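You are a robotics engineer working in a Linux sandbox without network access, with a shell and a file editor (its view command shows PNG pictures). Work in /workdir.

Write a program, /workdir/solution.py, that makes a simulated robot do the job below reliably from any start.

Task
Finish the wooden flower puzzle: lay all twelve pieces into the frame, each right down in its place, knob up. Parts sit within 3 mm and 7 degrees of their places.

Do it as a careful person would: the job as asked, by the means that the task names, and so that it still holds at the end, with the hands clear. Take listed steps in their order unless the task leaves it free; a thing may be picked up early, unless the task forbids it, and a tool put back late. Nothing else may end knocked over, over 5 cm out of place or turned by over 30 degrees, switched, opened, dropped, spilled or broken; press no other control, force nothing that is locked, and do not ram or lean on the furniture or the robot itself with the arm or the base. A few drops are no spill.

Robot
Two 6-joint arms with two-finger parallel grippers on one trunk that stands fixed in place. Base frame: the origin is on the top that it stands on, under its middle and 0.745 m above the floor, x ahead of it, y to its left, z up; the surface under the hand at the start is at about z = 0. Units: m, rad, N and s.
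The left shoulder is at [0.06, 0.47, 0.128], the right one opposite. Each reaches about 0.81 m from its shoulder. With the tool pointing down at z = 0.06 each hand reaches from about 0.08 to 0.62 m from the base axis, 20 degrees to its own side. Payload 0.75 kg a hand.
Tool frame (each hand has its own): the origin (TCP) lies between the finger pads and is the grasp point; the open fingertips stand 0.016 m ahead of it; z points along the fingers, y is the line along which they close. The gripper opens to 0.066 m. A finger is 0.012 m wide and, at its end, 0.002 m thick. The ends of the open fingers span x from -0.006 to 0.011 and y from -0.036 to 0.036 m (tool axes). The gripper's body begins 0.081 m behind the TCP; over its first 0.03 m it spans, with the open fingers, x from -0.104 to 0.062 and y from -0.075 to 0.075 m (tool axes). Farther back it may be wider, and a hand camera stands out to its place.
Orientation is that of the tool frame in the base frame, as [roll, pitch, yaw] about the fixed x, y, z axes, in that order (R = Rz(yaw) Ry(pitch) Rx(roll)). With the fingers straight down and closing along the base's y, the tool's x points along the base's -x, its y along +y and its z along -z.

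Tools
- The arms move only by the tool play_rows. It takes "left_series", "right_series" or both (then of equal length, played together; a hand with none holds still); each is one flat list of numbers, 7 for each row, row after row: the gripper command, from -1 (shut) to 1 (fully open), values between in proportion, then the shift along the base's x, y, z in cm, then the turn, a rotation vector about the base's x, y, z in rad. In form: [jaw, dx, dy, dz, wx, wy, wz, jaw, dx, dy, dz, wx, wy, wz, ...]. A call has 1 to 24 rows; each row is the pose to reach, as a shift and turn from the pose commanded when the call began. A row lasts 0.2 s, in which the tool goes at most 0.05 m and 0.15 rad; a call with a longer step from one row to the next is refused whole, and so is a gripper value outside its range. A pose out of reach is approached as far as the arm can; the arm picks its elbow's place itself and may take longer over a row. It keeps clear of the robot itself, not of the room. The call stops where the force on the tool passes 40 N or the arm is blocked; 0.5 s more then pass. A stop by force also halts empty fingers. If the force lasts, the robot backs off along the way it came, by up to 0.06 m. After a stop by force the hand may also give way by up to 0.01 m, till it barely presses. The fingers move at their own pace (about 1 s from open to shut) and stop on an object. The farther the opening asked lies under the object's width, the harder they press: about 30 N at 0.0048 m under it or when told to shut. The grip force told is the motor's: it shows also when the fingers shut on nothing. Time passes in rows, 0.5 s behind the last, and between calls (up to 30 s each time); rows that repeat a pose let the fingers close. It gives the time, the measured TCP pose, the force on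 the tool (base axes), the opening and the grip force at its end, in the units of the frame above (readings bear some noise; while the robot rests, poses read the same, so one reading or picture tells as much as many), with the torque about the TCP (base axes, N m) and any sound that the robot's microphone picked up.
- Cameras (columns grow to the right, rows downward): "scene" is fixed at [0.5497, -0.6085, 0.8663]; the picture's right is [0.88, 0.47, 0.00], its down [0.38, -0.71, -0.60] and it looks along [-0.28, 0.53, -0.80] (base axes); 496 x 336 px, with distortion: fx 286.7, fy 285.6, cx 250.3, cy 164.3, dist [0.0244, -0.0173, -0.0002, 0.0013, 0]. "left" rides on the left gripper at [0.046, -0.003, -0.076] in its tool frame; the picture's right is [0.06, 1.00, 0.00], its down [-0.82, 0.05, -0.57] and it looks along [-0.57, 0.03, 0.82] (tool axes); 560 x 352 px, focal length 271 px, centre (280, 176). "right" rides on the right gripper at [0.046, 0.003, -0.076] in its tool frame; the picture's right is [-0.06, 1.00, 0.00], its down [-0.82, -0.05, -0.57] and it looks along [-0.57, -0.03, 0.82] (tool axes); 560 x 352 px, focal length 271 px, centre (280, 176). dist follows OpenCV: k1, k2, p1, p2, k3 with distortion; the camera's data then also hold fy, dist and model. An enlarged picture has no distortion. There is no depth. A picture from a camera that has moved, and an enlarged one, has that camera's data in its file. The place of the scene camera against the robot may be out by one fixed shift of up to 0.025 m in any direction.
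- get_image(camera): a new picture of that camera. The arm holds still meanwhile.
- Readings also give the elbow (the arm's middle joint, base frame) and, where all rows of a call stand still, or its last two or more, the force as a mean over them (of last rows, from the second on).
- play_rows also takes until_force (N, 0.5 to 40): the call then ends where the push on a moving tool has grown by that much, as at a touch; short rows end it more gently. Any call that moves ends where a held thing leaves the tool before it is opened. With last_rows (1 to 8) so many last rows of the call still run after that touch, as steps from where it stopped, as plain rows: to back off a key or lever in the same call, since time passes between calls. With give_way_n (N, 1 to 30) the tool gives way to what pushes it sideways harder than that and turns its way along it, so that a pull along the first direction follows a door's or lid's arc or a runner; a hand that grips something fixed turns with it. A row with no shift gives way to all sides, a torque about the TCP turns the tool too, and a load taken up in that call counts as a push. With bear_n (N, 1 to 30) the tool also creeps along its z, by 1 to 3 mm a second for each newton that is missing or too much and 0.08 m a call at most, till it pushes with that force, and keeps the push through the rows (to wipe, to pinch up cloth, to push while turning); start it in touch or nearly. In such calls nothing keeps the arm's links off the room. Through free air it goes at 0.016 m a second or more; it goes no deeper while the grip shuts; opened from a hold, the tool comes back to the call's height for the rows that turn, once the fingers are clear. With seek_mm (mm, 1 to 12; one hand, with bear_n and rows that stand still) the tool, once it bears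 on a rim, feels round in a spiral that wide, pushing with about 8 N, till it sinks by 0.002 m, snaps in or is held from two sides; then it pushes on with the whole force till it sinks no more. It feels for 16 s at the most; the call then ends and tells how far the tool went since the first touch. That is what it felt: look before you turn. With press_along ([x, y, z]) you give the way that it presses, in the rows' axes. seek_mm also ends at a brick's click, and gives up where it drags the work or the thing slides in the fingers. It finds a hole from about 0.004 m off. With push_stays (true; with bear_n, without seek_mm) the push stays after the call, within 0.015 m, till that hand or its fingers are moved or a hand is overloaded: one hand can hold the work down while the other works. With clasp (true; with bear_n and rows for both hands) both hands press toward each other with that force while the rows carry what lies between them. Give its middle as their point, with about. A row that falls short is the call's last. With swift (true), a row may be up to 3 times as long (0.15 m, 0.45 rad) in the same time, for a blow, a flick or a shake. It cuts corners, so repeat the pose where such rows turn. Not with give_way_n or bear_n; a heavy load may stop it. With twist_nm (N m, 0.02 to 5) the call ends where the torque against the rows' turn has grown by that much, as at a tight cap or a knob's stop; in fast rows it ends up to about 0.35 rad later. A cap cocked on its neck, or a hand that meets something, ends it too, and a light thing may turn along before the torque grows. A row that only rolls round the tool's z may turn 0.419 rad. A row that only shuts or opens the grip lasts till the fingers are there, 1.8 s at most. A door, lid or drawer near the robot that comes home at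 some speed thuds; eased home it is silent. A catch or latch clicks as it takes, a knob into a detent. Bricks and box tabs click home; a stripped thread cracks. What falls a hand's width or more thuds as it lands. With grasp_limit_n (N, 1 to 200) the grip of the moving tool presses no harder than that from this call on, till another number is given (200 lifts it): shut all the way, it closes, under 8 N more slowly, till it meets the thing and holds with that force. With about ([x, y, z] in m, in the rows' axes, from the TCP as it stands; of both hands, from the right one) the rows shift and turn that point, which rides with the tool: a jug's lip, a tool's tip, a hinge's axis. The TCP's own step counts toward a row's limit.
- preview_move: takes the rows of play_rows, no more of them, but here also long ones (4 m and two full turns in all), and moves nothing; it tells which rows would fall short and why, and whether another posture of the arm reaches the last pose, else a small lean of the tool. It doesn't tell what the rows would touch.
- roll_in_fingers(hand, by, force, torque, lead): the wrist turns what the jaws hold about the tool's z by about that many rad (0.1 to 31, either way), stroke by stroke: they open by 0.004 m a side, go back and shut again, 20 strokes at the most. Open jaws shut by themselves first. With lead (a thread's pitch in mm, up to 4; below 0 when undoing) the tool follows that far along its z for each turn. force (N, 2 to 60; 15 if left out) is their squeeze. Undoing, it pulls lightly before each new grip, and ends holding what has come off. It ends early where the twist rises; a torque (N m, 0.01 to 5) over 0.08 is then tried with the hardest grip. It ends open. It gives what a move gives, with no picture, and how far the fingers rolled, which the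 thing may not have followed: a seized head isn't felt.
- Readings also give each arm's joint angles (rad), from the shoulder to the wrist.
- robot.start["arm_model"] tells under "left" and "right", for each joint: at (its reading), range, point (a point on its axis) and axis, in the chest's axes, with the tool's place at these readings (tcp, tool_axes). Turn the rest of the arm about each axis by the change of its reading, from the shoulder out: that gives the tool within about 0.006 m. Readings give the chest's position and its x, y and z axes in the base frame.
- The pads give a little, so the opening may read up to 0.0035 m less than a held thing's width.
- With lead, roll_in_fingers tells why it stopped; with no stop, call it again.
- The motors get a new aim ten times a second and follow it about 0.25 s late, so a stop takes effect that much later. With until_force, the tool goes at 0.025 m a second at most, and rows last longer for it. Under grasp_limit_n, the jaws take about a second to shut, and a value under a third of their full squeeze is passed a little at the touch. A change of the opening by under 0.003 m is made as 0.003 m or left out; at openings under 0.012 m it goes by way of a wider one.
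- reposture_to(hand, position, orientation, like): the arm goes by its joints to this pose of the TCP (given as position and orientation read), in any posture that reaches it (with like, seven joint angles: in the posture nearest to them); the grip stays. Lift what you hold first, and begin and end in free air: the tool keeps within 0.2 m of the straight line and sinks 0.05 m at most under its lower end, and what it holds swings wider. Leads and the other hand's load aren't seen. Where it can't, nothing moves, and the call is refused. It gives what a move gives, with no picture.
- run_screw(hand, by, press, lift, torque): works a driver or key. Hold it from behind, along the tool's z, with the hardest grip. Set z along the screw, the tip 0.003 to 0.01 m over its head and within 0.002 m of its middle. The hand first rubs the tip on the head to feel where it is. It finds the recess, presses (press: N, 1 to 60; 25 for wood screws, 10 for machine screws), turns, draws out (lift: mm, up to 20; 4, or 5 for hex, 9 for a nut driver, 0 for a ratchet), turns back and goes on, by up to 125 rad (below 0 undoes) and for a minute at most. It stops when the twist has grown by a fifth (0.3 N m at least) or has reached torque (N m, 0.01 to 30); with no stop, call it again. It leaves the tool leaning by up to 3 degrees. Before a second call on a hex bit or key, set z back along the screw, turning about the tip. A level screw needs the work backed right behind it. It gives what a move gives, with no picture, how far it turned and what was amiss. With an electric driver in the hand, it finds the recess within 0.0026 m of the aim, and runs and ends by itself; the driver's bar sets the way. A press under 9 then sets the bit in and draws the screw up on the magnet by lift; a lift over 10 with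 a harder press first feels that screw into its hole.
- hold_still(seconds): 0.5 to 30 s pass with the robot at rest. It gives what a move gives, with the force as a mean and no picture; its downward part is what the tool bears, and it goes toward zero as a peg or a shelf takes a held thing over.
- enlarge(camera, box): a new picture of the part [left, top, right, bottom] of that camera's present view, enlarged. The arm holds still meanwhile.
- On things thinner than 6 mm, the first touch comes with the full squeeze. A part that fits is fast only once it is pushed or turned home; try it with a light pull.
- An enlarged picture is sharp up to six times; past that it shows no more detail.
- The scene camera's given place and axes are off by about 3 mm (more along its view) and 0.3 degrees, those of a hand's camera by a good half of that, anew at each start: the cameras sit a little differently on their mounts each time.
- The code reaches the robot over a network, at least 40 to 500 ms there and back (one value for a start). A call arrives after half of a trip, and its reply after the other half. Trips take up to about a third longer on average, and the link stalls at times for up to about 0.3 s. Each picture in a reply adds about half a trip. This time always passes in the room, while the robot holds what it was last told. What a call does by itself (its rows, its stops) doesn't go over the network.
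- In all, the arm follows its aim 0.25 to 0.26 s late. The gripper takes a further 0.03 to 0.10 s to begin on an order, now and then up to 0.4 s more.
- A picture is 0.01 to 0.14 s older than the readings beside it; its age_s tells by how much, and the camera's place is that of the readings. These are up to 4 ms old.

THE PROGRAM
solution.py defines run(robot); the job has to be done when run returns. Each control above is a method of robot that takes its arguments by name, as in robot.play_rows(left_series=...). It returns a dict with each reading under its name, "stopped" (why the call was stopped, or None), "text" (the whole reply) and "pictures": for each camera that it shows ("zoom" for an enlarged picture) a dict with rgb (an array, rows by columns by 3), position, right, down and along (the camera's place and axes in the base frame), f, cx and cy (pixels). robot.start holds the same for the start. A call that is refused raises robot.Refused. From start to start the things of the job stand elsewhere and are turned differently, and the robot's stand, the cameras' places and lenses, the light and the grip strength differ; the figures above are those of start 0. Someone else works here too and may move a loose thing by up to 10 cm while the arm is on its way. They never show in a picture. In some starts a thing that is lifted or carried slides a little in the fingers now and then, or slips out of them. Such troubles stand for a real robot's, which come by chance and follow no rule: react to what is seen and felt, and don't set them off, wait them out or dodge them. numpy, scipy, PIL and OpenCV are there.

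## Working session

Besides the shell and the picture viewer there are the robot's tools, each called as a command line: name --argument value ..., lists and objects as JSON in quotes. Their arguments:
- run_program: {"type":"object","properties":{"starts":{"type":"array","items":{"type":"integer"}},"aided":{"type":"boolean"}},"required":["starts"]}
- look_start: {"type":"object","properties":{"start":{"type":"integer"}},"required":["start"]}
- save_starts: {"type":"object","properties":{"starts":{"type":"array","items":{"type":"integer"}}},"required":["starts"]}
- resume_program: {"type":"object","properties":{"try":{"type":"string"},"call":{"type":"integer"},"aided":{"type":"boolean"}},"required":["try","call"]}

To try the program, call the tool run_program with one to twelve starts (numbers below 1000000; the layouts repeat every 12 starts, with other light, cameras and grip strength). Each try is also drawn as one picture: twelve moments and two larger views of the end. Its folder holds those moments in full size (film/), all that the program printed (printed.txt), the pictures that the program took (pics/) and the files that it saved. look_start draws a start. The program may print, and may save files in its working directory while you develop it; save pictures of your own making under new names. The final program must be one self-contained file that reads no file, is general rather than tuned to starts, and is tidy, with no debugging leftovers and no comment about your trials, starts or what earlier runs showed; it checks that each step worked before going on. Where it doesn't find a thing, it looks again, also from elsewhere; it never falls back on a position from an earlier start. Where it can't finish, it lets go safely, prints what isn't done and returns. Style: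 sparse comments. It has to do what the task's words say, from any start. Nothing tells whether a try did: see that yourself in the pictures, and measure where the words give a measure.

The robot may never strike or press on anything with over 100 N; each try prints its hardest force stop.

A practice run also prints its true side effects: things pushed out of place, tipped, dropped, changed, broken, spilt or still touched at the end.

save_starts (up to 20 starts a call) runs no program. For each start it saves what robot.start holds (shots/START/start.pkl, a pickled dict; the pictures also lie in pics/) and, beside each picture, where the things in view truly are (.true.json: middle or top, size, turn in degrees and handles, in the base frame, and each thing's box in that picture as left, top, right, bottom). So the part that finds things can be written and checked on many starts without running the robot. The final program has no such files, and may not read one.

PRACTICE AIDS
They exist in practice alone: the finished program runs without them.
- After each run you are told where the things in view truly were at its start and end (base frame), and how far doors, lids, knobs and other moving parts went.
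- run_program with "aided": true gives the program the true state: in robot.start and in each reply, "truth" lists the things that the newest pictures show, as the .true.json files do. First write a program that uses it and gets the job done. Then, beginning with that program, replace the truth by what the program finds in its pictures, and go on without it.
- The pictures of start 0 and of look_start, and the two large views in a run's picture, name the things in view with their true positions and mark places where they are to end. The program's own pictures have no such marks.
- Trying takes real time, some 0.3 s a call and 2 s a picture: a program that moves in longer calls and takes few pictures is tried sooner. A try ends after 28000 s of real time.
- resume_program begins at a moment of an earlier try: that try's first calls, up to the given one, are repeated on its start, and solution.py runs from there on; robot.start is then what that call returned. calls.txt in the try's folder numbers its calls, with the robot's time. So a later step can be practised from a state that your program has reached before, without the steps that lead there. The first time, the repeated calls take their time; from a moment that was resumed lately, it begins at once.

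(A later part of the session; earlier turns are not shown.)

```bash
cd /workdir; cat src/g_*.py; cat dev/hooks.py dev/lib.py dev/ed.py dev/build.sh dev/v1.py
```

```text
# ---------------------------------------------------------------- choosing arms and grasps

PAD = np.array([2.5, 0, 8.0])
GRIP_HEIGHT, PICK_OPENING, RELEASE_OPENING, TRAVEL_HEIGHT = 13.0, 36.0, 24.0, 95.0
TURNS, LEANS = np.array([(turn, lean) for turn in np.radians(np.arange(0, 360, 15))
                         for lean in (0, 0.12, -0.12, 0.24, -0.24, 0.36, -0.36)]).T
GRASPS = [hand_pose((0, 0, GRIP_HEIGHT), turn, lean) @ pose(-PAD) for turn, lean in zip(TURNS, LEANS)]
HAND_BODY = np.array([(x, y, -95) for x in (-104, -20, 80) for y in (-75, 0, 75)], float)
HANDOVER, FORBIDDEN = 1.2, 50.0


def aloft(T):
    return raised(T, TRAVEL_HEIGHT - T[2, 3])


def nearness(arm, T):
    """How far the hand comes into the room kept round the arm's foot and the post at the origin."""
    foot = 212 - np.linalg.norm(apply(T, (0, 0, -60)) - arm.points[1] * (1, 1, 0))
    return max(0, foot, 0.3 * (70 - np.linalg.norm(apply(T, HAND_BODY)[:, :2], axis=1).min()))


def strain(arm, T):
    """A cost for working at a tool pose that grows toward the arm's limits."""
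    cost = 2 * tilt_of(T @ DOWN) ** 2 + 0.1 * nearness(arm, T)
    for S in (aloft(T), T):
        q = arm.joints_for(S, 0.05)
        if q is None:
            return FORBIDDEN
        room = np.minimum(q - arm.limits[:, 0], arm.limits[:, 1] - q)
        cost += 4 * max(0, 0.9 - q[2]) ** 2 + 20 * (np.maximum(0.2 - room, 0) ** 2).sum()
    return cost


def crowding(T, opening, obstacles):
    """How deep obstacles come into the room that the fingers need."""
    x, y, z = apply(inv(T), obstacles[:, :3]).T
    up, radius = 18.5 - z, obstacles[:, 3]
    depth = np.minimum(9 + 0.2 * up + radius - np.abs(x - PAD[0]), opening / 2 + 5 + 0.55 * up + radius - np.abs(y))
    return np.minimum(depth, up).max(initial=0)


def grasp_costs(arm, T, opening, obstacles, grasps=GRASPS):
    """The cost of each grasp of a piece that lies at T."""
    if np.linalg.norm(T[:2, 3] - arm.points[1, :2]) > 720:
        return np.full(len(grasps), FORBIDDEN)
    return np.array([strain(arm, T @ G) + 0.3 * crowding(T @ G, opening, obstacles) for G in grasps])


class Planner:
    """Weighs the ways of getting pieces into slots, as things lie now."""

    def __init__(self, arms, scene):
        self.arms, self.scene, self.known = arms, scene, {}

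    def picking(self, arm, piece):
        if (arm, piece) not in self.known:
            self.known[arm, piece] = grasp_costs(arm, piece.T, PICK_OPENING, self.scene.obstacles(piece))
        return self.known[arm, piece]

    def placing(self, arm, slot):
        if (arm, slot) not in self.known:
            T, obstacles = self.scene.frame @ slot.place, self.scene.obstacles()
            obstacles = obstacles[np.hypot(*(obstacles[:, :2] - T[:2, 3]).T) > 18]
            costs = np.maximum(*(grasp_costs(arm, S, RELEASE_OPENING, obstacles) for S in (T, T @ slot.kind.entry)))
            in_sight = np.array([apply(slot.place @ G, (35, 0, 0)) for G in GRASPS])
            costs += 0.006 * np.maximum(0, 45 - depth_in(FRAME_OUTLINE, in_sight))
            costs += 0.4 * np.cos(TURNS) ** 2 * (slot.kind is STALK)
            costs += 0.25 * np.sin(yaw_of(T) + TURNS - arm.bearing(T)) ** 2
            for failed_arm, turn in slot.tried:
                costs += (failed_arm is arm) * (0.1 + 0.4 * np.exp(-(wrap(TURNS - turn) / 0.4) ** 2))
            self.known[arm, slot] = costs
        return self.known[arm, slot]

    def direct(self, arm, piece, slot):
        """The cost of each grasp with which one arm does it all, and the turn in the slot that goes with it."""
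        step = len(GRASPS) // slot.kind.symmetry
        placing = np.array([np.roll(self.placing(arm, slot), -k * step) for k in range(slot.kind.symmetry)])
        return self.picking(arm, piece) + placing.min(0), placing.argmin(0) * 2 * np.pi / slot.kind.symmetry

    def route(self, piece, slot):
        """The cost, the arm that picks, and the arm that goes on after a stop on the way, if there is one."""
        routes = [(self.direct(arm, piece, slot)[0].min(), arm, None) for arm in self.arms]
        routes += [(self.picking(first, piece).min() + self.placing(second, slot).min() + HANDOVER, first, second)
                   for first in self.arms for second in self.arms]
        return min(routes, key=lambda route: route[0])

    def pairs(self, kind):
        """Pairs the sighted pieces of a kind with its empty slots, most pressing first."""
        scene = self.scene
        pieces, slots = scene.leads(kind), scene.empty(kind)
        costs = np.array([[self.route(p, s)[0] - (distance(p.T, scene.frame @ s.place) < 15) for s in slots] for p in pieces])
        rows, columns = linear_sum_assignment(costs.reshape(len(pieces), len(slots)))

        def order(pair):
            piece, slot = pair
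            hardness = min(self.placing(arm, slot).min() for arm in self.arms)
            return not scene.over_frame(piece.T), len(scene.neighbours(slot)) != 1, -hardness
        return sorted(((pieces[r], slots[c]) for r, c in zip(rows, columns) if costs[r, c] < FORBIDDEN - 2), key=order)

    def rest_spots(self, piece):
        """Level poses for a piece on free, solid parts of the frame's face, or else on the table beside it."""
        scene, kind = self.scene, piece.kind
        taken = [put(scene.frame @ s.place, s.kind.outline) for s in scene.slots if s.filled is not None or s.kind is not kind or s.tried]
        taken += [put(p.T, p.kind.outline) for p in scene.loose if p is not piece]
        world = np.stack(np.meshgrid(np.arange(110, 520, 12.0), np.arange(-156, 157, 12.0)), -1).reshape(-1, 2)
        local = put(inv(scene.frame), world)
        inside = depth_in(FRAME_OUTLINE, local)
        solid = (inside > 16) & np.all([depth_in(recess, local) < -16 for recess in RECESSES], 0)
        beside = (inside < -kind.radius - 8) & (np.abs(world[:, 1]) < 100)
        far = np.max([np.linalg.norm(world - arm.points[1, :2], axis=1) for arm in self.arms], 0) + 30 * beside
        for k in [k for k in np.argsort(far) if solid[k] or beside[k]][:40]:
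            poses = [flat(*world[k], yaw, THICKNESS + FRAME_HEIGHT * solid[k]) for yaw in np.radians(np.arange(0, 360, 30))]
            yield [T for T in poses if all(depth_in(outline, border(kind, T, 8)).max() < -4 for outline in taken)]

    def stopover(self, piece, slot, first, second):
        """The cost, the first arm's grasp and the pose of the best rest on the way."""
        picking, placing = self.picking(first, piece), self.placing(second, slot)
        ins, outs = np.argsort(picking)[:24], np.argsort(placing)[:12]
        obstacles, best, count = self.scene.obstacles(piece), (FORBIDDEN, None, None), 0
        for poses in self.rest_spots(piece):
            for T in poses:
                down = picking[ins] + grasp_costs(first, T, RELEASE_OPENING, obstacles, [GRASPS[k] for k in ins])
                on = placing[outs] + grasp_costs(second, T, PICK_OPENING, obstacles, [GRASPS[k] for k in outs])
                best = min(best, (down.min() + on.min(), ins[down.argmin()], T), key=lambda option: option[0])
                count += 1
            if count > 40 and best[1] is not None:
                break
        return best




import pickle, traceback, sys, time, os
np.set_printoptions(precision=1,suppress=True,linewidth=220)
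K=np.array([1,1,1,1e3,1e3,1e3])
LOG=[];NOTES=open('notes.txt','w');JOB=[];CLOCK=[0];TRUTH=[None];LOGF=open('log.pkl','wb');T0=time.time()
def note(*a): print(f'[{len(LOG)} {CLOCK[0]:.0f}s]',*a,file=NOTES,flush=True)
TR=[]
def trace(d,tag):
    if tag is None:
        note('descent',' '.join(TR),'| tilt',d.error[3:5]*1e3);TR.clear();return
    e=d.error;w=getattr(d,'way',d.out);TR.append(f'{tag}({e[:2]@w:.1f} {e[:2]@outward(w):.1f} z{e[2]:.1f} y{e[5]*1e3:.0f} t{-e[3:5]@outward(w)*1e3:.0f} F{d.load if d.free_forces else 0:.0f})')
class Spy:
    def __init__(s,robot): s.robot=robot;s.start=robot.start;s.Refused=robot.Refused;s.n=0
    def __getattr__(s,name):
        def call(**k):
            r=getattr(s.robot,name)(**k);s.n+=1
            if name in('get_image','enlarge'): TRUTH[0]=r.get('truth')
            return r
        return call
_look=Arm.look
def look(self,box=None):
    v=_look(self,box);j=JOB[0];f=sys._getframe(1)
    while f.f_code.co_name in('go_and_look','<listcomp>'): f=f.f_back
    LOG.append(0)
    pickle.dump(dict(tag=f.f_code.co_name,side=self.side,png=cv2.imencode('.png',v.rgb)[1].tobytes(),f=v.f,cx=v.centre[0]+.5,cy=v.centre[1]+.5,camera=v.camera,mount=self.mount,opening=self.opening,q=self.q.copy(),tool=self.tool,
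      frame=j.scene.frame,filled=[s.filled for s in j.scene.slots],held=j.held,load=j.load and j.load.kind.name,loose=[(p.kind.name,p.T,p.trust) for p in j.scene.loose],truth=TRUTH[0],call=self.robot.n,time=CLOCK[0]),LOGF);LOGF.flush()
    return v
Arm.look=look
_read=Arm.read
def read(self,reply):
    CLOCK[0]=reply['time'];_read(self,reply)
    if reply.get('stopped') or 'out of reach' in reply.get('text',''): note('STOP',reply['text'][:700].replace('\n',' '))
    for line in reply.get('text','').split('\n'):
        if 'thud' in line or 'sound' in line.lower(): note('SOUND',line[:200])
Arm.read=read
_enter=Job.enter
def enter(self,d,aim,turn):
    d.way=(self.scene.frame@aim)[:2,:2]@d.kind.lead;TR.clear()
    TR.append(f'way{np.degrees(np.arctan2(d.way@d.aside,d.way@d.out)):.0f} cam{np.degrees(np.arctan2(-d.arm.tool[:2,0]@d.aside,-d.arm.tool[:2,0]@d.out)):.0f}')
    _enter(self,d,aim,turn)
Job.enter=enter
def run(robot):
    JOB.append(Job(Spy(robot)))
    try: JOB[0].run()
    finally: note('END cpu',round(time.process_time()),'real',round(time.time()-T0),'calls',JOB[0].arms[0].robot.n)
import sys,glob,pickle,time,json
K=None
def note(*a): pass
def trace(*a): pass
exec(''.join(open(f).read() for f in sorted(glob.glob('/workdir/src/[a-h]_*.py'))))
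K=np.array([1,1,1,1e3,1e3,1e3])
np.set_printoptions(precision=2,suppress=True,linewidth=170)
def view_of(l): return View(l,l['camera'],l['mount'],l['opening'])
def draw(view,edges,T,img=None,col=(255,0,0),k=1):
    img=cv2.resize(view.rgb,None,fx=k,fy=k,interpolation=cv2.INTER_CUBIC) if img is None else img
    C=inv(view.camera)@T
    e=edges(inv(C)[:3,3]) if callable(edges) else edges
    for p in view.pixels(apply(C,e.first)):
        if np.abs(p).max()<5000: cv2.circle(img,tuple((((p+.5)*k-.5)*16).round().astype(int)),12,col,-1,cv2.LINE_AA,4)
    return img
def kind_of(name): return next(k for k in KINDS if k.name in name)
def scene_of(l):
    s=Scene();s.frame=l['frame']
    for slot,f in zip(s.slots,l['filled']): slot.filled=f
    s.loose=[Piece(kind_of(n),T,t) for n,T,t in l['loose']]
    return s
def save(ims,cols=3):
    ims=list(ims)
    while len(ims)%cols: ims.append(ims[0]*0)
    cv2.imwrite('/workdir/pics/sheet.png',np.vstack([np.hstack(ims[k:k+cols]) for k in range(0,len(ims),cols)])[...,::-1])
def agree_draw(view,edges,T,k=2,img=None,sigma=0.8,reach=2):
    img=cv2.resize(view.rgb,None,fx=k,fy=k,interpolation=cv2.INTER_CUBIC) if img is None else img
    C=inv(view.camera)@T;m=seen_from(edges,C)
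    r=responses(view,m,C,reach,sigma)
    if r is None: return img
    seen,X,across,offsets,resp=r
    off,q=nearest_peaks(offsets,resp,reach)
    a=q*np.exp(-(off/sigma)**2)
    for p,aa,qq in zip(view.pixels(X),a,q):
        col=(0,255,0) if aa>0.45 else (0,0,255) if qq>0.45 else (255,0,0)
        cv2.circle(img,tuple((((p+.5)*k-.5)*16).round().astype(int)),24,col,-1,cv2.LINE_AA,4)
    return img
class Entry(dict):
    def __missing__(s,k):
        if k=='rgb': return cv2.imdecode(np.frombuffer(s['png'],'u1'),1)
        raise KeyError(k)
def load(run):
    if not run.startswith('runs'): run=glob.glob(f'/workdir/runs/{run}')[0]
    out=[];f=open(run+'/log.pkl','rb')
    while True:
        try: e=pickle.load(f)
        except Exception: return out
        if isinstance(e,tuple): return e[2]
        out.append(Entry(e))
import glob
def sub(old, new):
    hits=[p for p in sorted(glob.glob('/workdir/src/*.py')) for _ in range(open(p).read().count(old))]
    assert len(hits)==1,(old,hits)
    s=open(hits[0]).read();open(hits[0],'w').write(s.replace(old,new))
def between(a, b, new):
    """replaces from the start of a up to (not including) b; b=None: to the end"""
    hits=[p for p in sorted(glob.glob('/workdir/src/*.py')) for _ in range(open(p).read().count(a))]
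    assert len(hits)==1,(a,hits)
    s=open(hits[0]).read();i=s.index(a);j=len(s) if b is None else s.index(b,i+1)
    open(hits[0],'w').write(s[:i]+new+s[j:])
#!/bin/bash
cd /workdir && cat src/[a-h]_*.py dev/hooks.py > solution.py && python -m py_compile solution.py && echo built
import sys;sys.path.insert(0,'dev')
from lib import *
LOG=load(sys.argv[1])
ims=[]
k=float(sys.argv[4]) if len(sys.argv)>4 else 1
for i in map(int,sys.argv[2].split(',')):
    l=LOG[i];im=cv2.resize(l['rgb'],None,fx=k,fy=k,interpolation=cv2.INTER_CUBIC);cv2.putText(im,f"{i} {l['tag']} {l['side']}",(5,20),0,.6,(0,0,255),2);ims.append(im)
save(ims,int(sys.argv[3]) if len(sys.argv)>3 else 3)
```

```bash
cd /workdir; cat src/h_*.py
```

```text
# ---------------------------------------------------------------- lowering a piece


class Descent:
    """Lowers a held piece onto a goal in small steps, steering by the readings. The long joints keep their line only
    while they move, so the fine steering is left to the wrist."""

    def __init__(self, arm, kind, held, goal):
        self.arm, self.kind, self.held, self.goal = arm, kind, held, goal
        self.out = unit(goal[:2, 3] - arm.points[1, :2])
        self.aside = outward(self.out)
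        self.free_forces = []

    @property
    def error(self):
        return difference(self.arm.tool @ self.held @ SOLE, self.goal @ SOLE)

    @property
    def height(self):
        return self.error[2]

    @property
    def load(self):
        return self.arm.upward_force - np.median(self.free_forces[-5:])

    def outward_trim(self):
        return -0.5 * (self.error[:2] @ self.out) * self.out

    def side_trim(self):
        """The shift across the arm and the turn that are still needed, each large enough to get past friction."""
        errors = np.array([self.error[:2] @ self.aside, self.error[5] * self.kind.radius])
        aside, turn = -np.sign(errors) * np.maximum(0.9 * np.abs(errors), (0.35, 0.002 * self.kind.radius)) * (np.abs(errors) > 0.25)
        return np.r_[aside * self.aside, turn / self.kind.radius]

    def approach(self, height):
        """Through free air, with the whole arm."""
        for _ in range(30):
            trim, tilt = self.side_trim(), self.error[3:5]
            self.arm.nudge((*(trim[:2] + self.outward_trim()), -2.5), (*(-0.7 * tilt * (np.hypot(*tilt) > 0.012)), trim[2]))
            trace(self, 'a')
            if self.free_forces and self.load > 9:
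                raise Setback('the piece met something on its way down')
            self.free_forces.append(self.arm.upward_force)
            if self.height < height and len(self.free_forces) > 2:
                return

    def trim(self):
        for _ in range(5):
            if np.linalg.norm(self.side_trim() * (1, 1, self.kind.radius)) > 0.45:
                self.arm.swivel([self.side_trim()])
                trace(self, 't')

    def lower(self, clear, end):
        """Goes down to a height, or till the piece bears on something. Above the height `clear` it can't."""
        for _ in range(40):
            before = self.height
            if before < end or self.load > (8 if before > clear else 3):
                return
            self.arm.nudge((*(-0.4 * self.error[:2] * (self.load < 2) - 0.15 * self.out), -1.3))
            trace(self, 'l')
            if clear < self.height < before - 0.5:
                self.free_forces.append(self.arm.upward_force)

    def press(self, load=3.0):
        for _ in range(12):
            if self.load < load:
                self.arm.nudge((*(-0.3 * self.out), -1.3))
                trace(self, 'p')

    def slide(self, way):
        """Swings the piece along, till its leading edge meets the wall of the recess."""
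        for _ in range(5):
            if self.error[:2] @ way < 1.0:
                self.arm.swivel([(*(1.4 * way), 0)])
                trace(self, 's')
                self.press(1.5)

    def level(self, lead):
        """Lets the piece down flat, about a point of its leading edge."""
        steps = int(np.hypot(*self.error[3:5]) / 0.03 + 0.6)
        turn = np.r_[-self.error[3:5] / max(steps, 1), 0]
        for _ in range(steps):
            tool = self.arm.tool
            shift = np.cross(turn, tool[:3, 3] - apply(tool @ self.held, lead))
            self.arm.nudge(shift + (0, 0, 0.7 * np.clip(self.load - 3, -2, 6)), turn)
            trace(self, 'v')

    def rub(self, radius):
        """Rubs the piece round in a circle, so that it finds its recess."""
        ring = polar(radius, np.arange(0, 361, 40))
        turns = 0.4 * radius / self.kind.radius * np.sin(np.pi / 2 * np.arange(len(ring)))
        self.arm.swivel([*np.c_[ring, turns], np.zeros(3)])
        trace(self, 'r')

    def ease(self):
        """Takes most of the load off."""
        for _ in range(4):
            if self.load > 1.5:
                self.arm.nudge((0, 0, 1.2))
                trace(self, 'e')



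# ---------------------------------------------------------------- the job

HALVES = [0, 0, 280, 176], [280, 0, 560, 176]
MOST_TRIES = 12


class Job:
    def __init__(self, robot):
        self.arms = [Arm(robot, 'right'), Arm(robot, 'left')]
        self.scene, self.active = Scene(), None
        self.load, self.held = None, None
        self.survey_turns = [0.0, -0.9, 0.9, -1.8, 0.0, 1.8, -0.4]
        self.calibrated = self.reviewed = False

    # ------------------------------------------------------------ getting about

    def park(self, arm):
        self.go(arm, hand_pose((280, arm.sign * 400, 220), 0))

    def use(self, arm):
        if self.active not in (None, arm):
            self.park(self.active)
        self.active = arm

    def go(self, arm, T):
        """Goes to a tool pose by way of the travelling height."""
        here = arm.tool
        near = distance(here, T) < 12 and np.linalg.norm(rotvec(T @ inv(here))) < 0.2
        way = [] if near else [aloft(S) for S in (here, T) if S[2, 3] < TRAVEL_HEIGHT - 10]
        arm.move(*[S for S in way if arm.joints_for(S, 0.0) is not None], T)

    def go_and_look(self, arm, target, height, turn=0.0, aside=0.0):
        """A view of a target from a pose in reach, beside the fingers or between them."""
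        radial = arm.bearing(target)
        for back in (0, 30, -30, 60, 100, 150):
            for yaw, lean in ((radial + turn, 0), (radial, 0), (radial, 0.2), (radial, -0.2), (radial, 0.35)):
                along = np.array([np.cos(yaw), np.sin(yaw)])
                spot = target[:2, 3] + along * (10 - back - lean * (height - 20)) + aside * outward(along)
                T = hand_pose((*spot, height), yaw, lean)
                if arm.joints_for(T, 0.08) is not None and nearness(arm, T) < 15:
                    self.go(arm, T)
                    return arm.look()
        raise Setback('that spot is out of reach')

    def nearest_arm(self, T):
        return min(self.arms, key=lambda arm: np.linalg.norm(T[:2, 3] - arm.points[1, :2]) - 80 * (arm is self.active))

    # ------------------------------------------------------------ looking round

    def search_frame(self, arm):
        """Returns a view that shows the frame, and its fit."""
        for x, y, yaw in ((350, 90, -1.57), (300, 60, -0.6), (380, 170, -1.2), (250, 80, -1.0), (330, 30, -2.0), (300, 200, -1.3),
                          (240, 120, -2.2), (450, 180, -1.6)):
            T = hand_pose((x, arm.sign * y, 240), arm.sign * yaw, 0.1)
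            if arm.joints_for(T) is None:
                continue
            self.go(arm, T)
            for box in (None, [130, 0, 430, 189]):
                view, edges = arm.look(box), self.scene.edges()
                found = find_frame(view, edges)
                if found.score < 0.45 and self.scene.frame is not None:
                    found = best_of([found, refit_frame(view, edges, self.scene.frame, 40 * view.zoom)])
                note('search', round(found.score, 2), found.count)
                if found.score > (0.35 if self.calibrated else 0.42) and found.count > 200:
                    return view, found
        raise Setback('the frame was not found')

    def sight_frame(self, arm, count):
        """Adds sightings of the frame from several poses to the calibration; returns its largest misfit."""
        scene, wanted = self.scene, len(arm.sightings) + count
        self.use(arm)
        view, found = self.search_frame(arm)
        arm.sightings.append((arm.q, inv(found.T) @ view.camera))
        scene.frame, misfit = calibrate(self.arms, found.T)
        way = scene.frame[:2, 3] - arm.points[1, :2]
        spot = scene.frame[:2, 3] - unit(way) * max(20, np.linalg.norm(way) - 490)
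        for turn, height, aside in ((1.3, 130, 0), (2.5, 100, 30), (0, 90, -30), (-1.3, 150, -20), (-2.5, 110, 20),
                                    (0.7, 170, 10), (-0.7, 100, 0), (-1.9, 160, 0), (1.9, 160, 0)):
            T = hand_pose((*(spot + aside * outward(unit(way))), height), arm.bearing(scene.frame) - arm.sign * turn)
            if len(arm.sightings) < wanted and arm.joints_for(T) is not None:
                self.go(arm, T)
                view = arm.look()
                found = refit_frame(view, scene.edges(), scene.frame)
                if found.score > 0.45 and found.count > 120:
                    arm.sightings.append((arm.q, inv(found.T) @ view.camera))
                    scene.frame, misfit = calibrate(self.arms, scene.frame)
        note('sighted', arm.side, len(arm.sightings), round(misfit, 2), scene.frame[:3, 3], arm.offset * 1e3)
        return misfit if len(arm.sightings) >= wanted - count // 3 else np.inf

    def calibrate(self):
        """The first arm looks again at the end, which tells whether the frame lay still all the while."""
        for arm in self.arms:
            arm.sightings, arm.offset, arm.mount = [], np.zeros(6), arm.read_mount
            self.park(arm)
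        if any(self.sight_frame(arm, count) > 3.0 for arm, count in zip(self.arms * 2, (6, 6, 1))):
            raise Setback('the views of the frame do not agree')
        self.calibrated = True

    def in_hand(self, arm):
        return self.load and Piece(self.load.kind, arm.tool @ self.held, 1.0)

    def locate_frame(self, arm, view):
        """Updates the frame's pose from a view, or else by a search from above. True if the view sufficed."""
        if self.scene.track([view], self.in_hand(arm)):
            return True
        self.scene.move_frame(levelled(self.search_frame(arm)[1].T, FRAME_HEIGHT))
        return False

    def survey(self, arm, turn):
        self.use(arm)
        for x, y in ((220, 170), (380, 170), (460, 300), (370, 330), (330, 480), (200, 300)) + ((300, 40), (400, 70)) * (turn != 0):
            T = hand_pose((x, arm.sign * y, 240), arm.sign * turn, -0.1)
            if arm.joints_for(T) is not None:
                self.go(arm, T)
                self.scene.spot_pieces(arm.look())
        note('survey', [(p.kind.name, float(round(p.trust, 2)), p.T[:2, 3].round().tolist()) for p in self.scene.loose])

    def inspect(self, arm, piece):
        """Measures a piece from close by."""
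        scene = self.scene
        for turn in (0.0, 1.0, -1.0):
            view, sunk = self.go_and_look(arm, piece.T, TRAVEL_HEIGHT, turn), scene.over_frame(piece.T)
            if sunk and not self.locate_frame(arm, view):
                continue
            guess = fit_piece(view, piece.kind, piece.T, sunk)
            kind, found = identify(view, piece.kind.paint, piece.T[:3, 3], sunk, 25)
            if trust_in(piece.kind, guess) > trust_in(kind, found) - 0.1 * sunk:
                kind, found = piece.kind, guess
            if found.score > 0.27:
                view = arm.look(box_round_piece(view, kind, found.T))
                found = best_of([fit_piece(view, kind, found.T, sunk), search_piece(view, kind, found.T[:3, 3], sunk, 8)]
                                + ([fit_in_recess(view, kind, found.T)] if sunk else []))
            note('inspect', kind.name, round(found.score, 2), found.count, found.T is not None and difference(found.T, piece.T) * K)
            if found.score > 0.42 and not scene.is_seated(kind, found.T):
                piece.kind, piece.T, piece.trust = kind, found.T, 1.0
                scene.loose = [p for p in scene.loose if p is piece or distance(p.T, piece.T) > 22]
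                return
        scene.loose.remove(piece)
        scene.dismissed.append(piece.T)
        scene.spot_pieces(self.go_and_look(arm, piece.T, 220))
        raise Setback(f'the {piece.kind.name} is not where it was')

    def check(self, slot):
        """Looks closely at a filled slot, and at other unchecked ones in sight. A piece that isn't right down in its
        place counts as loose again."""
        scene, doubts, best = self.scene, 0, Fit(slot.filled, 0.35)
        arm = self.nearest_arm(scene.frame @ slot.place)
        self.use(arm)
        for turn, aside in ((0, -45), (0, 45), (1.2, -45), (-1.2, 45), (1.2, 45), (-1.2, -45)):
            whole = self.go_and_look(arm, scene.frame @ slot.place, 105, turn, aside)
            if not self.locate_frame(arm, whole):
                continue
            for other in scene.unchecked():
                T = scene.frame @ other.filled
                if whole.sees(apply(T, lift(border(other.kind, np.eye(4))))).mean() < (0.5 if other is slot else 0.85):
                    continue
                view = scene.masked(arm.look(box_round_piece(whole, other.kind, T)), scene.frame, but=other)
                found = fit_in_recess(view.but(camera=inv(scene.frame) @ view.camera), other.kind, other.filled)
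                misfit = other.misfit(found.T) if found.score > 0.4 and found.count > 35 else None
                note('check' + '!' * (other is slot), other.kind.name, scene.slots.index(other), misfit and round(misfit, 2), round(found.score, 2), found.count, round(view.zoom, 1), found.T is not None and twist(inv(other.place) @ found.T) * K)
                if misfit is not None and misfit < 1:
                    scene.seat(other, found.T)
                elif other is slot:
                    doubts, best = doubts + (2 if misfit and misfit > 1.5 else 1), best_of([best, found])
            if slot.checked:
                return
            if doubts > 3:
                break
        slot.filled = best.T
        scene.unseat(slot)

    # ------------------------------------------------------------ handling

    def pick(self, arm, piece, grasp):
        """Takes a piece by its knob."""
        scene, kind, arm.jaw = self.scene, piece.kind, PICK_OPENING
        self.go(arm, piece.T @ pose((0, 0, 32)) @ grasp)
        for height in (32, 0):
            target = piece.T @ pose((0, 0, height)) @ grasp
            arm.move(raised(target, 3), pace=10)
            arm.settle(target, 3 if height else 1.5)
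            view = arm.look(box_round_piece(arm.sight(), kind, piece.T))
            found = fit_piece(view, kind, piece.T, scene.over_frame(piece.T), 4.0 if height else 2.0, (3, 3, 2, 0.05, 0.05, 0.05))
            note('pick', height, round(found.score, 2), found.count, twist(inv(piece.T) @ found.T) * K, twist(inv(arm.tool) @ target) * K)
            if found.score < 0.33:
                raise Setback(f'the {kind.name} is not under the hand')
            piece.T = found.T
        arm.settle(piece.T @ grasp, 2.0)
        self.held = inv(arm.tool) @ piece.T
        self.held[1, 3] = -self.held[1, 2] * GRIP_HEIGHT
        scene.doubt_neighbours(piece.T)
        self.reviewed = False
        arm.grip(0)
        if not arm.holds_knob:
            raise Setback('the fingers missed the knob')
        self.load = piece
        scene.loose.remove(piece)
        arm.move(piece.T @ pose((0, 0, 15)) @ grasp, aloft(piece.T @ grasp), pace=15)

    def measure_held(self, arm):
        """Measures how the piece sits in the fingers."""
        kind, T, sight = self.load.kind, arm.tool @ self.held, arm.sight()
        if not arm.holds_knob:
            raise Setback(f'the {kind.name} slipped out')
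        points = apply(T, lift(walk(shrunk(kind.outline, -5), 3)[0]))
        view = arm.look(box_round(sight, points[sight.sees(points)] if sight.sees(points).any() else points))
        face, stages, spread = piece_edges(kind, knob=False), narrowing(3 * view.f / 105), (3, 3, 3, 0.06, 0.06, 0.1)
        found = fit([view], face, T, stages, spread)
        if found.score < 0.5:
            slipped = [T @ pose((0, 0, z), (0, 0, yaw)) for z in (-7, -3, 0, 4) for yaw in np.linspace(-0.4, 0.4, 9)]
            starts = slide(view, face, slipped, view.f / 13, round(view.f / 250, 1))[:5]
            found = best_of([found] + [fit([view], face, S, stages, spread) for S in starts])
        new = inv(arm.tool) @ found.T
        note('held', round(found.score, 2), found.count, 'change', twist(inv(self.held) @ new) * K, 'knob', apply(new, (0, 0, GRIP_HEIGHT)), 'axis', new[:2, 2] * 1e3)
        if found.score < 0.33:
            raise Setback(f'the {kind.name} does not show in the fingers')
        self.held = new

    def hover(self, arm, place):
        """Brings the held piece over a place in the frame, and measures both."""
        for _ in range(3):
            before = self.scene.frame @ place
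            self.go(arm, raised(before, 45) @ inv(self.held))
            self.measure_held(arm)
            if self.locate_frame(arm, arm.look()) and distance(before, self.scene.frame @ place) < 12:
                return
        raise Setback('the frame does not show under the piece')

    def line_up(self, arm, place):
        """Brings the held piece close over a place in the frame; returns the descent that goes on from there."""
        scene = self.scene
        for last in (False, False, True):
            self.hover(arm, place)
            for height in (45, 31):
                arm.move(raised(scene.frame @ place, height) @ inv(self.held), pace=10)
            descent = Descent(arm, self.load.kind, self.held, scene.frame @ place)
            descent.approach(20)
            self.measure_held(arm)
            tracked = scene.track([arm.look(box) for box in HALVES], self.in_hand(arm))
            descent.held, descent.goal = self.held, scene.frame @ place
            if last or tracked and np.hypot(*descent.error[:2]) < 4 and np.linalg.norm(descent.error[3:]) < 0.06:
                return descent

    def insert(self, arm, slot, aim, turn):
        """Dips the held piece's leading edge into its recess, slides it home, lays it flat and lets go."""
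        scene, kind = self.scene, slot.kind
        for _ in range(3):
            descent = self.line_up(arm, aim @ kind.entry @ turn)
            self.enter(descent, aim, turn)
            trace(descent, None)
            if descent.height < 4.5:
                break
        descent.ease()
        trace(descent, None)
        slot.filled = levelled(inv(scene.frame) @ arm.tool @ self.held, slot.place[2, 3])
        scene.doubt_neighbours(scene.frame @ slot.place)
        self.release(arm)

    def enter(self, descent, aim, turn):
        kind, place = descent.kind, self.scene.frame @ aim
        descent.trim()
        descent.lower(10, 5)
        descent.goal = place @ turn
        descent.slide(place[:2, :2] @ kind.lead)
        descent.level(apply(inv(turn), (*(kind.lead * (kind.outline @ kind.lead).max()), -THICKNESS)))
        descent.press()
        for radius in (2.0, 3.0):
            if descent.height > 2.5:
                descent.rub(radius)
                descent.press()

    def set_down(self, arm, T):
        """Stands the held piece on whatever is under T."""
        self.go(arm, raised(T, 45) @ inv(self.held))
        arm.move(raised(T, 31) @ inv(self.held), pace=10)
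        descent = Descent(arm, self.load.kind, self.held, T)
        descent.approach(18)
        descent.lower(12, -30)
        descent.ease()
        trace(descent, None)
        self.scene.loose.append(self.in_hand(arm))
        self.release(arm)

    def release(self, arm):
        self.load = None
        arm.grip(RELEASE_OPENING)
        arm.rise(35)
        arm.jaw = OPEN

    def recover(self):
        """Empties the hand and takes it up. A piece that it has lost is looked for."""
        arm, piece = self.active, self.load
        if piece and arm.holds_knob:
            try:
                return self.set_down(arm, piece.T)
            except Setback as setback:
                print(f'Setback: {setback}')
        if arm.jaw == 0:
            self.release(arm)
        self.load = None
        if arm.tool[2, 3] < TRAVEL_HEIGHT - 10:
            arm.rise(TRAVEL_HEIGHT - arm.tool[2, 3])
        if piece:
            arm.jaw = OPEN
            self.scene.spot_pieces(self.go_and_look(arm, arm.tool, 200))

    # ------------------------------------------------------------ the course of the job

    def transfer(self, piece, slot, aside=False):
        """Takes a piece to its slot or, if need be, to a rest on the way there."""
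        scene, kind = self.scene, slot.kind
        _, arm, second = Planner(self.arms, scene).route(piece, slot)
        self.use(arm)
        self.inspect(arm, piece)
        if piece.kind is not kind:
            return
        planner = Planner(self.arms, scene)
        costs, turns = planner.direct(arm, piece, slot)
        direct = FORBIDDEN if aside else min(costs.min(), FORBIDDEN)
        note('=====', kind.name, scene.slots.index(slot), arm.side, round(costs.min(), 2), second and second.side, aside, np.degrees([TURNS[costs.argmin()], LEANS[costs.argmin()]]))
        if second or direct == FORBIDDEN:
            cost, grasp, rest = planner.stopover(piece, slot, arm, second or arm)
            if cost + 0.5 * HANDOVER < direct:
                rest = inv(scene.frame) @ rest
                self.pick(arm, piece, GRASPS[grasp])
                self.hover(arm, rest)
                return self.set_down(arm, scene.frame @ rest)
        grasp = costs.argmin()
        slot.tried.append((arm, TURNS[grasp] + turns[grasp]))
        if direct == FORBIDDEN:
            raise Setback(f'no grasp takes the {kind.name} to its place')
        self.pick(arm, piece, GRASPS[grasp])
        aim, room = scene.aim(slot)
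        note('aim', twist(inv(slot.place) @ aim) * K, round(room, 2))
        self.insert(arm, slot, aim, flat(0, 0, turns[grasp]))

    def next_pair(self):
        """Pieces that lie on the frame come first, the flower's middle after its petals."""
        scene, planner = self.scene, Planner(self.arms, self.scene)
        lying = [piece.kind for piece in scene.on_frame()]
        for kind in sorted(KINDS, key=lambda kind: kind not in lying):
            if kind is MIDDLE and scene.empty(PETAL):
                continue
            for piece, slot in planner.pairs(kind):
                if len(slot.tried) < MOST_TRIES:
                    return piece, slot

    def fill(self, piece, slot):
        """Takes a piece to its slot, or first makes room for it there."""
        scene = self.scene
        cover = scene.covering(piece, slot)
        if cover:
            self.transfer(cover, scene.empty(cover.kind)[0], aside=True)
        elif scene.neighbours(slot) and len(slot.tried) % 2 == 0 and scene.aim(slot)[1] < (0.4 if slot.tried else 0.1):
            note('INTRUDER', scene.slots.index(slot), scene.slots.index(scene.intruder(slot)), scene.aim(slot)[1])
            slot.tried.append((None, 0.0))
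            scene.unseat(scene.intruder(slot))
        else:
            self.transfer(piece, slot)

    def search(self):
        """Looks for missing pieces, also in the slots that they were to go in."""
        scene, turn = self.scene, self.survey_turns.pop(0)
        for arm in sorted(self.arms, key=lambda arm: arm is not self.active):
            self.survey(arm, turn)
        scene.loose += [Piece(slot.kind, scene.frame @ slot.place, 0.3) for slot in scene.empty() if slot.tried]

    def step(self):
        """Does the next thing that needs doing. False if there is none."""
        scene = self.scene
        if not self.calibrated:
            self.calibrate()
        elif scene.unchecked():
            self.check(min(scene.unchecked(), key=lambda slot: distance(scene.frame @ slot.place, self.active.tool)))
        elif pair := self.next_pair():
            self.fill(*pair)
        elif self.survey_turns and any(len(slot.tried) < MOST_TRIES for slot in scene.empty()):
            self.search()
        elif not self.reviewed:
            self.reviewed = True
            for slot in scene.slots:
                slot.checked = False
        else:
            return False
        return True

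    def run(self):
        for _ in range(150):
            try:
                if not self.step():
                    break
            except Setback as setback:
                print(f'Setback: {setback}')
                note('SETBACK', setback)
                try:
                    if self.active:
                        self.recover()
                except Setback as setback:
                    print(f'Setback: {setback}')
        try:
            self.use(None)
        except Setback as setback:
            print(f'Setback: {setback}')
        left = [slot.kind.name for slot in self.scene.slots if not slot.checked]
        print('Not done: ' + ', '.join(left) if left else 'All twelve pieces lie in their places.')


def run(robot):
    Job(robot).run()
```

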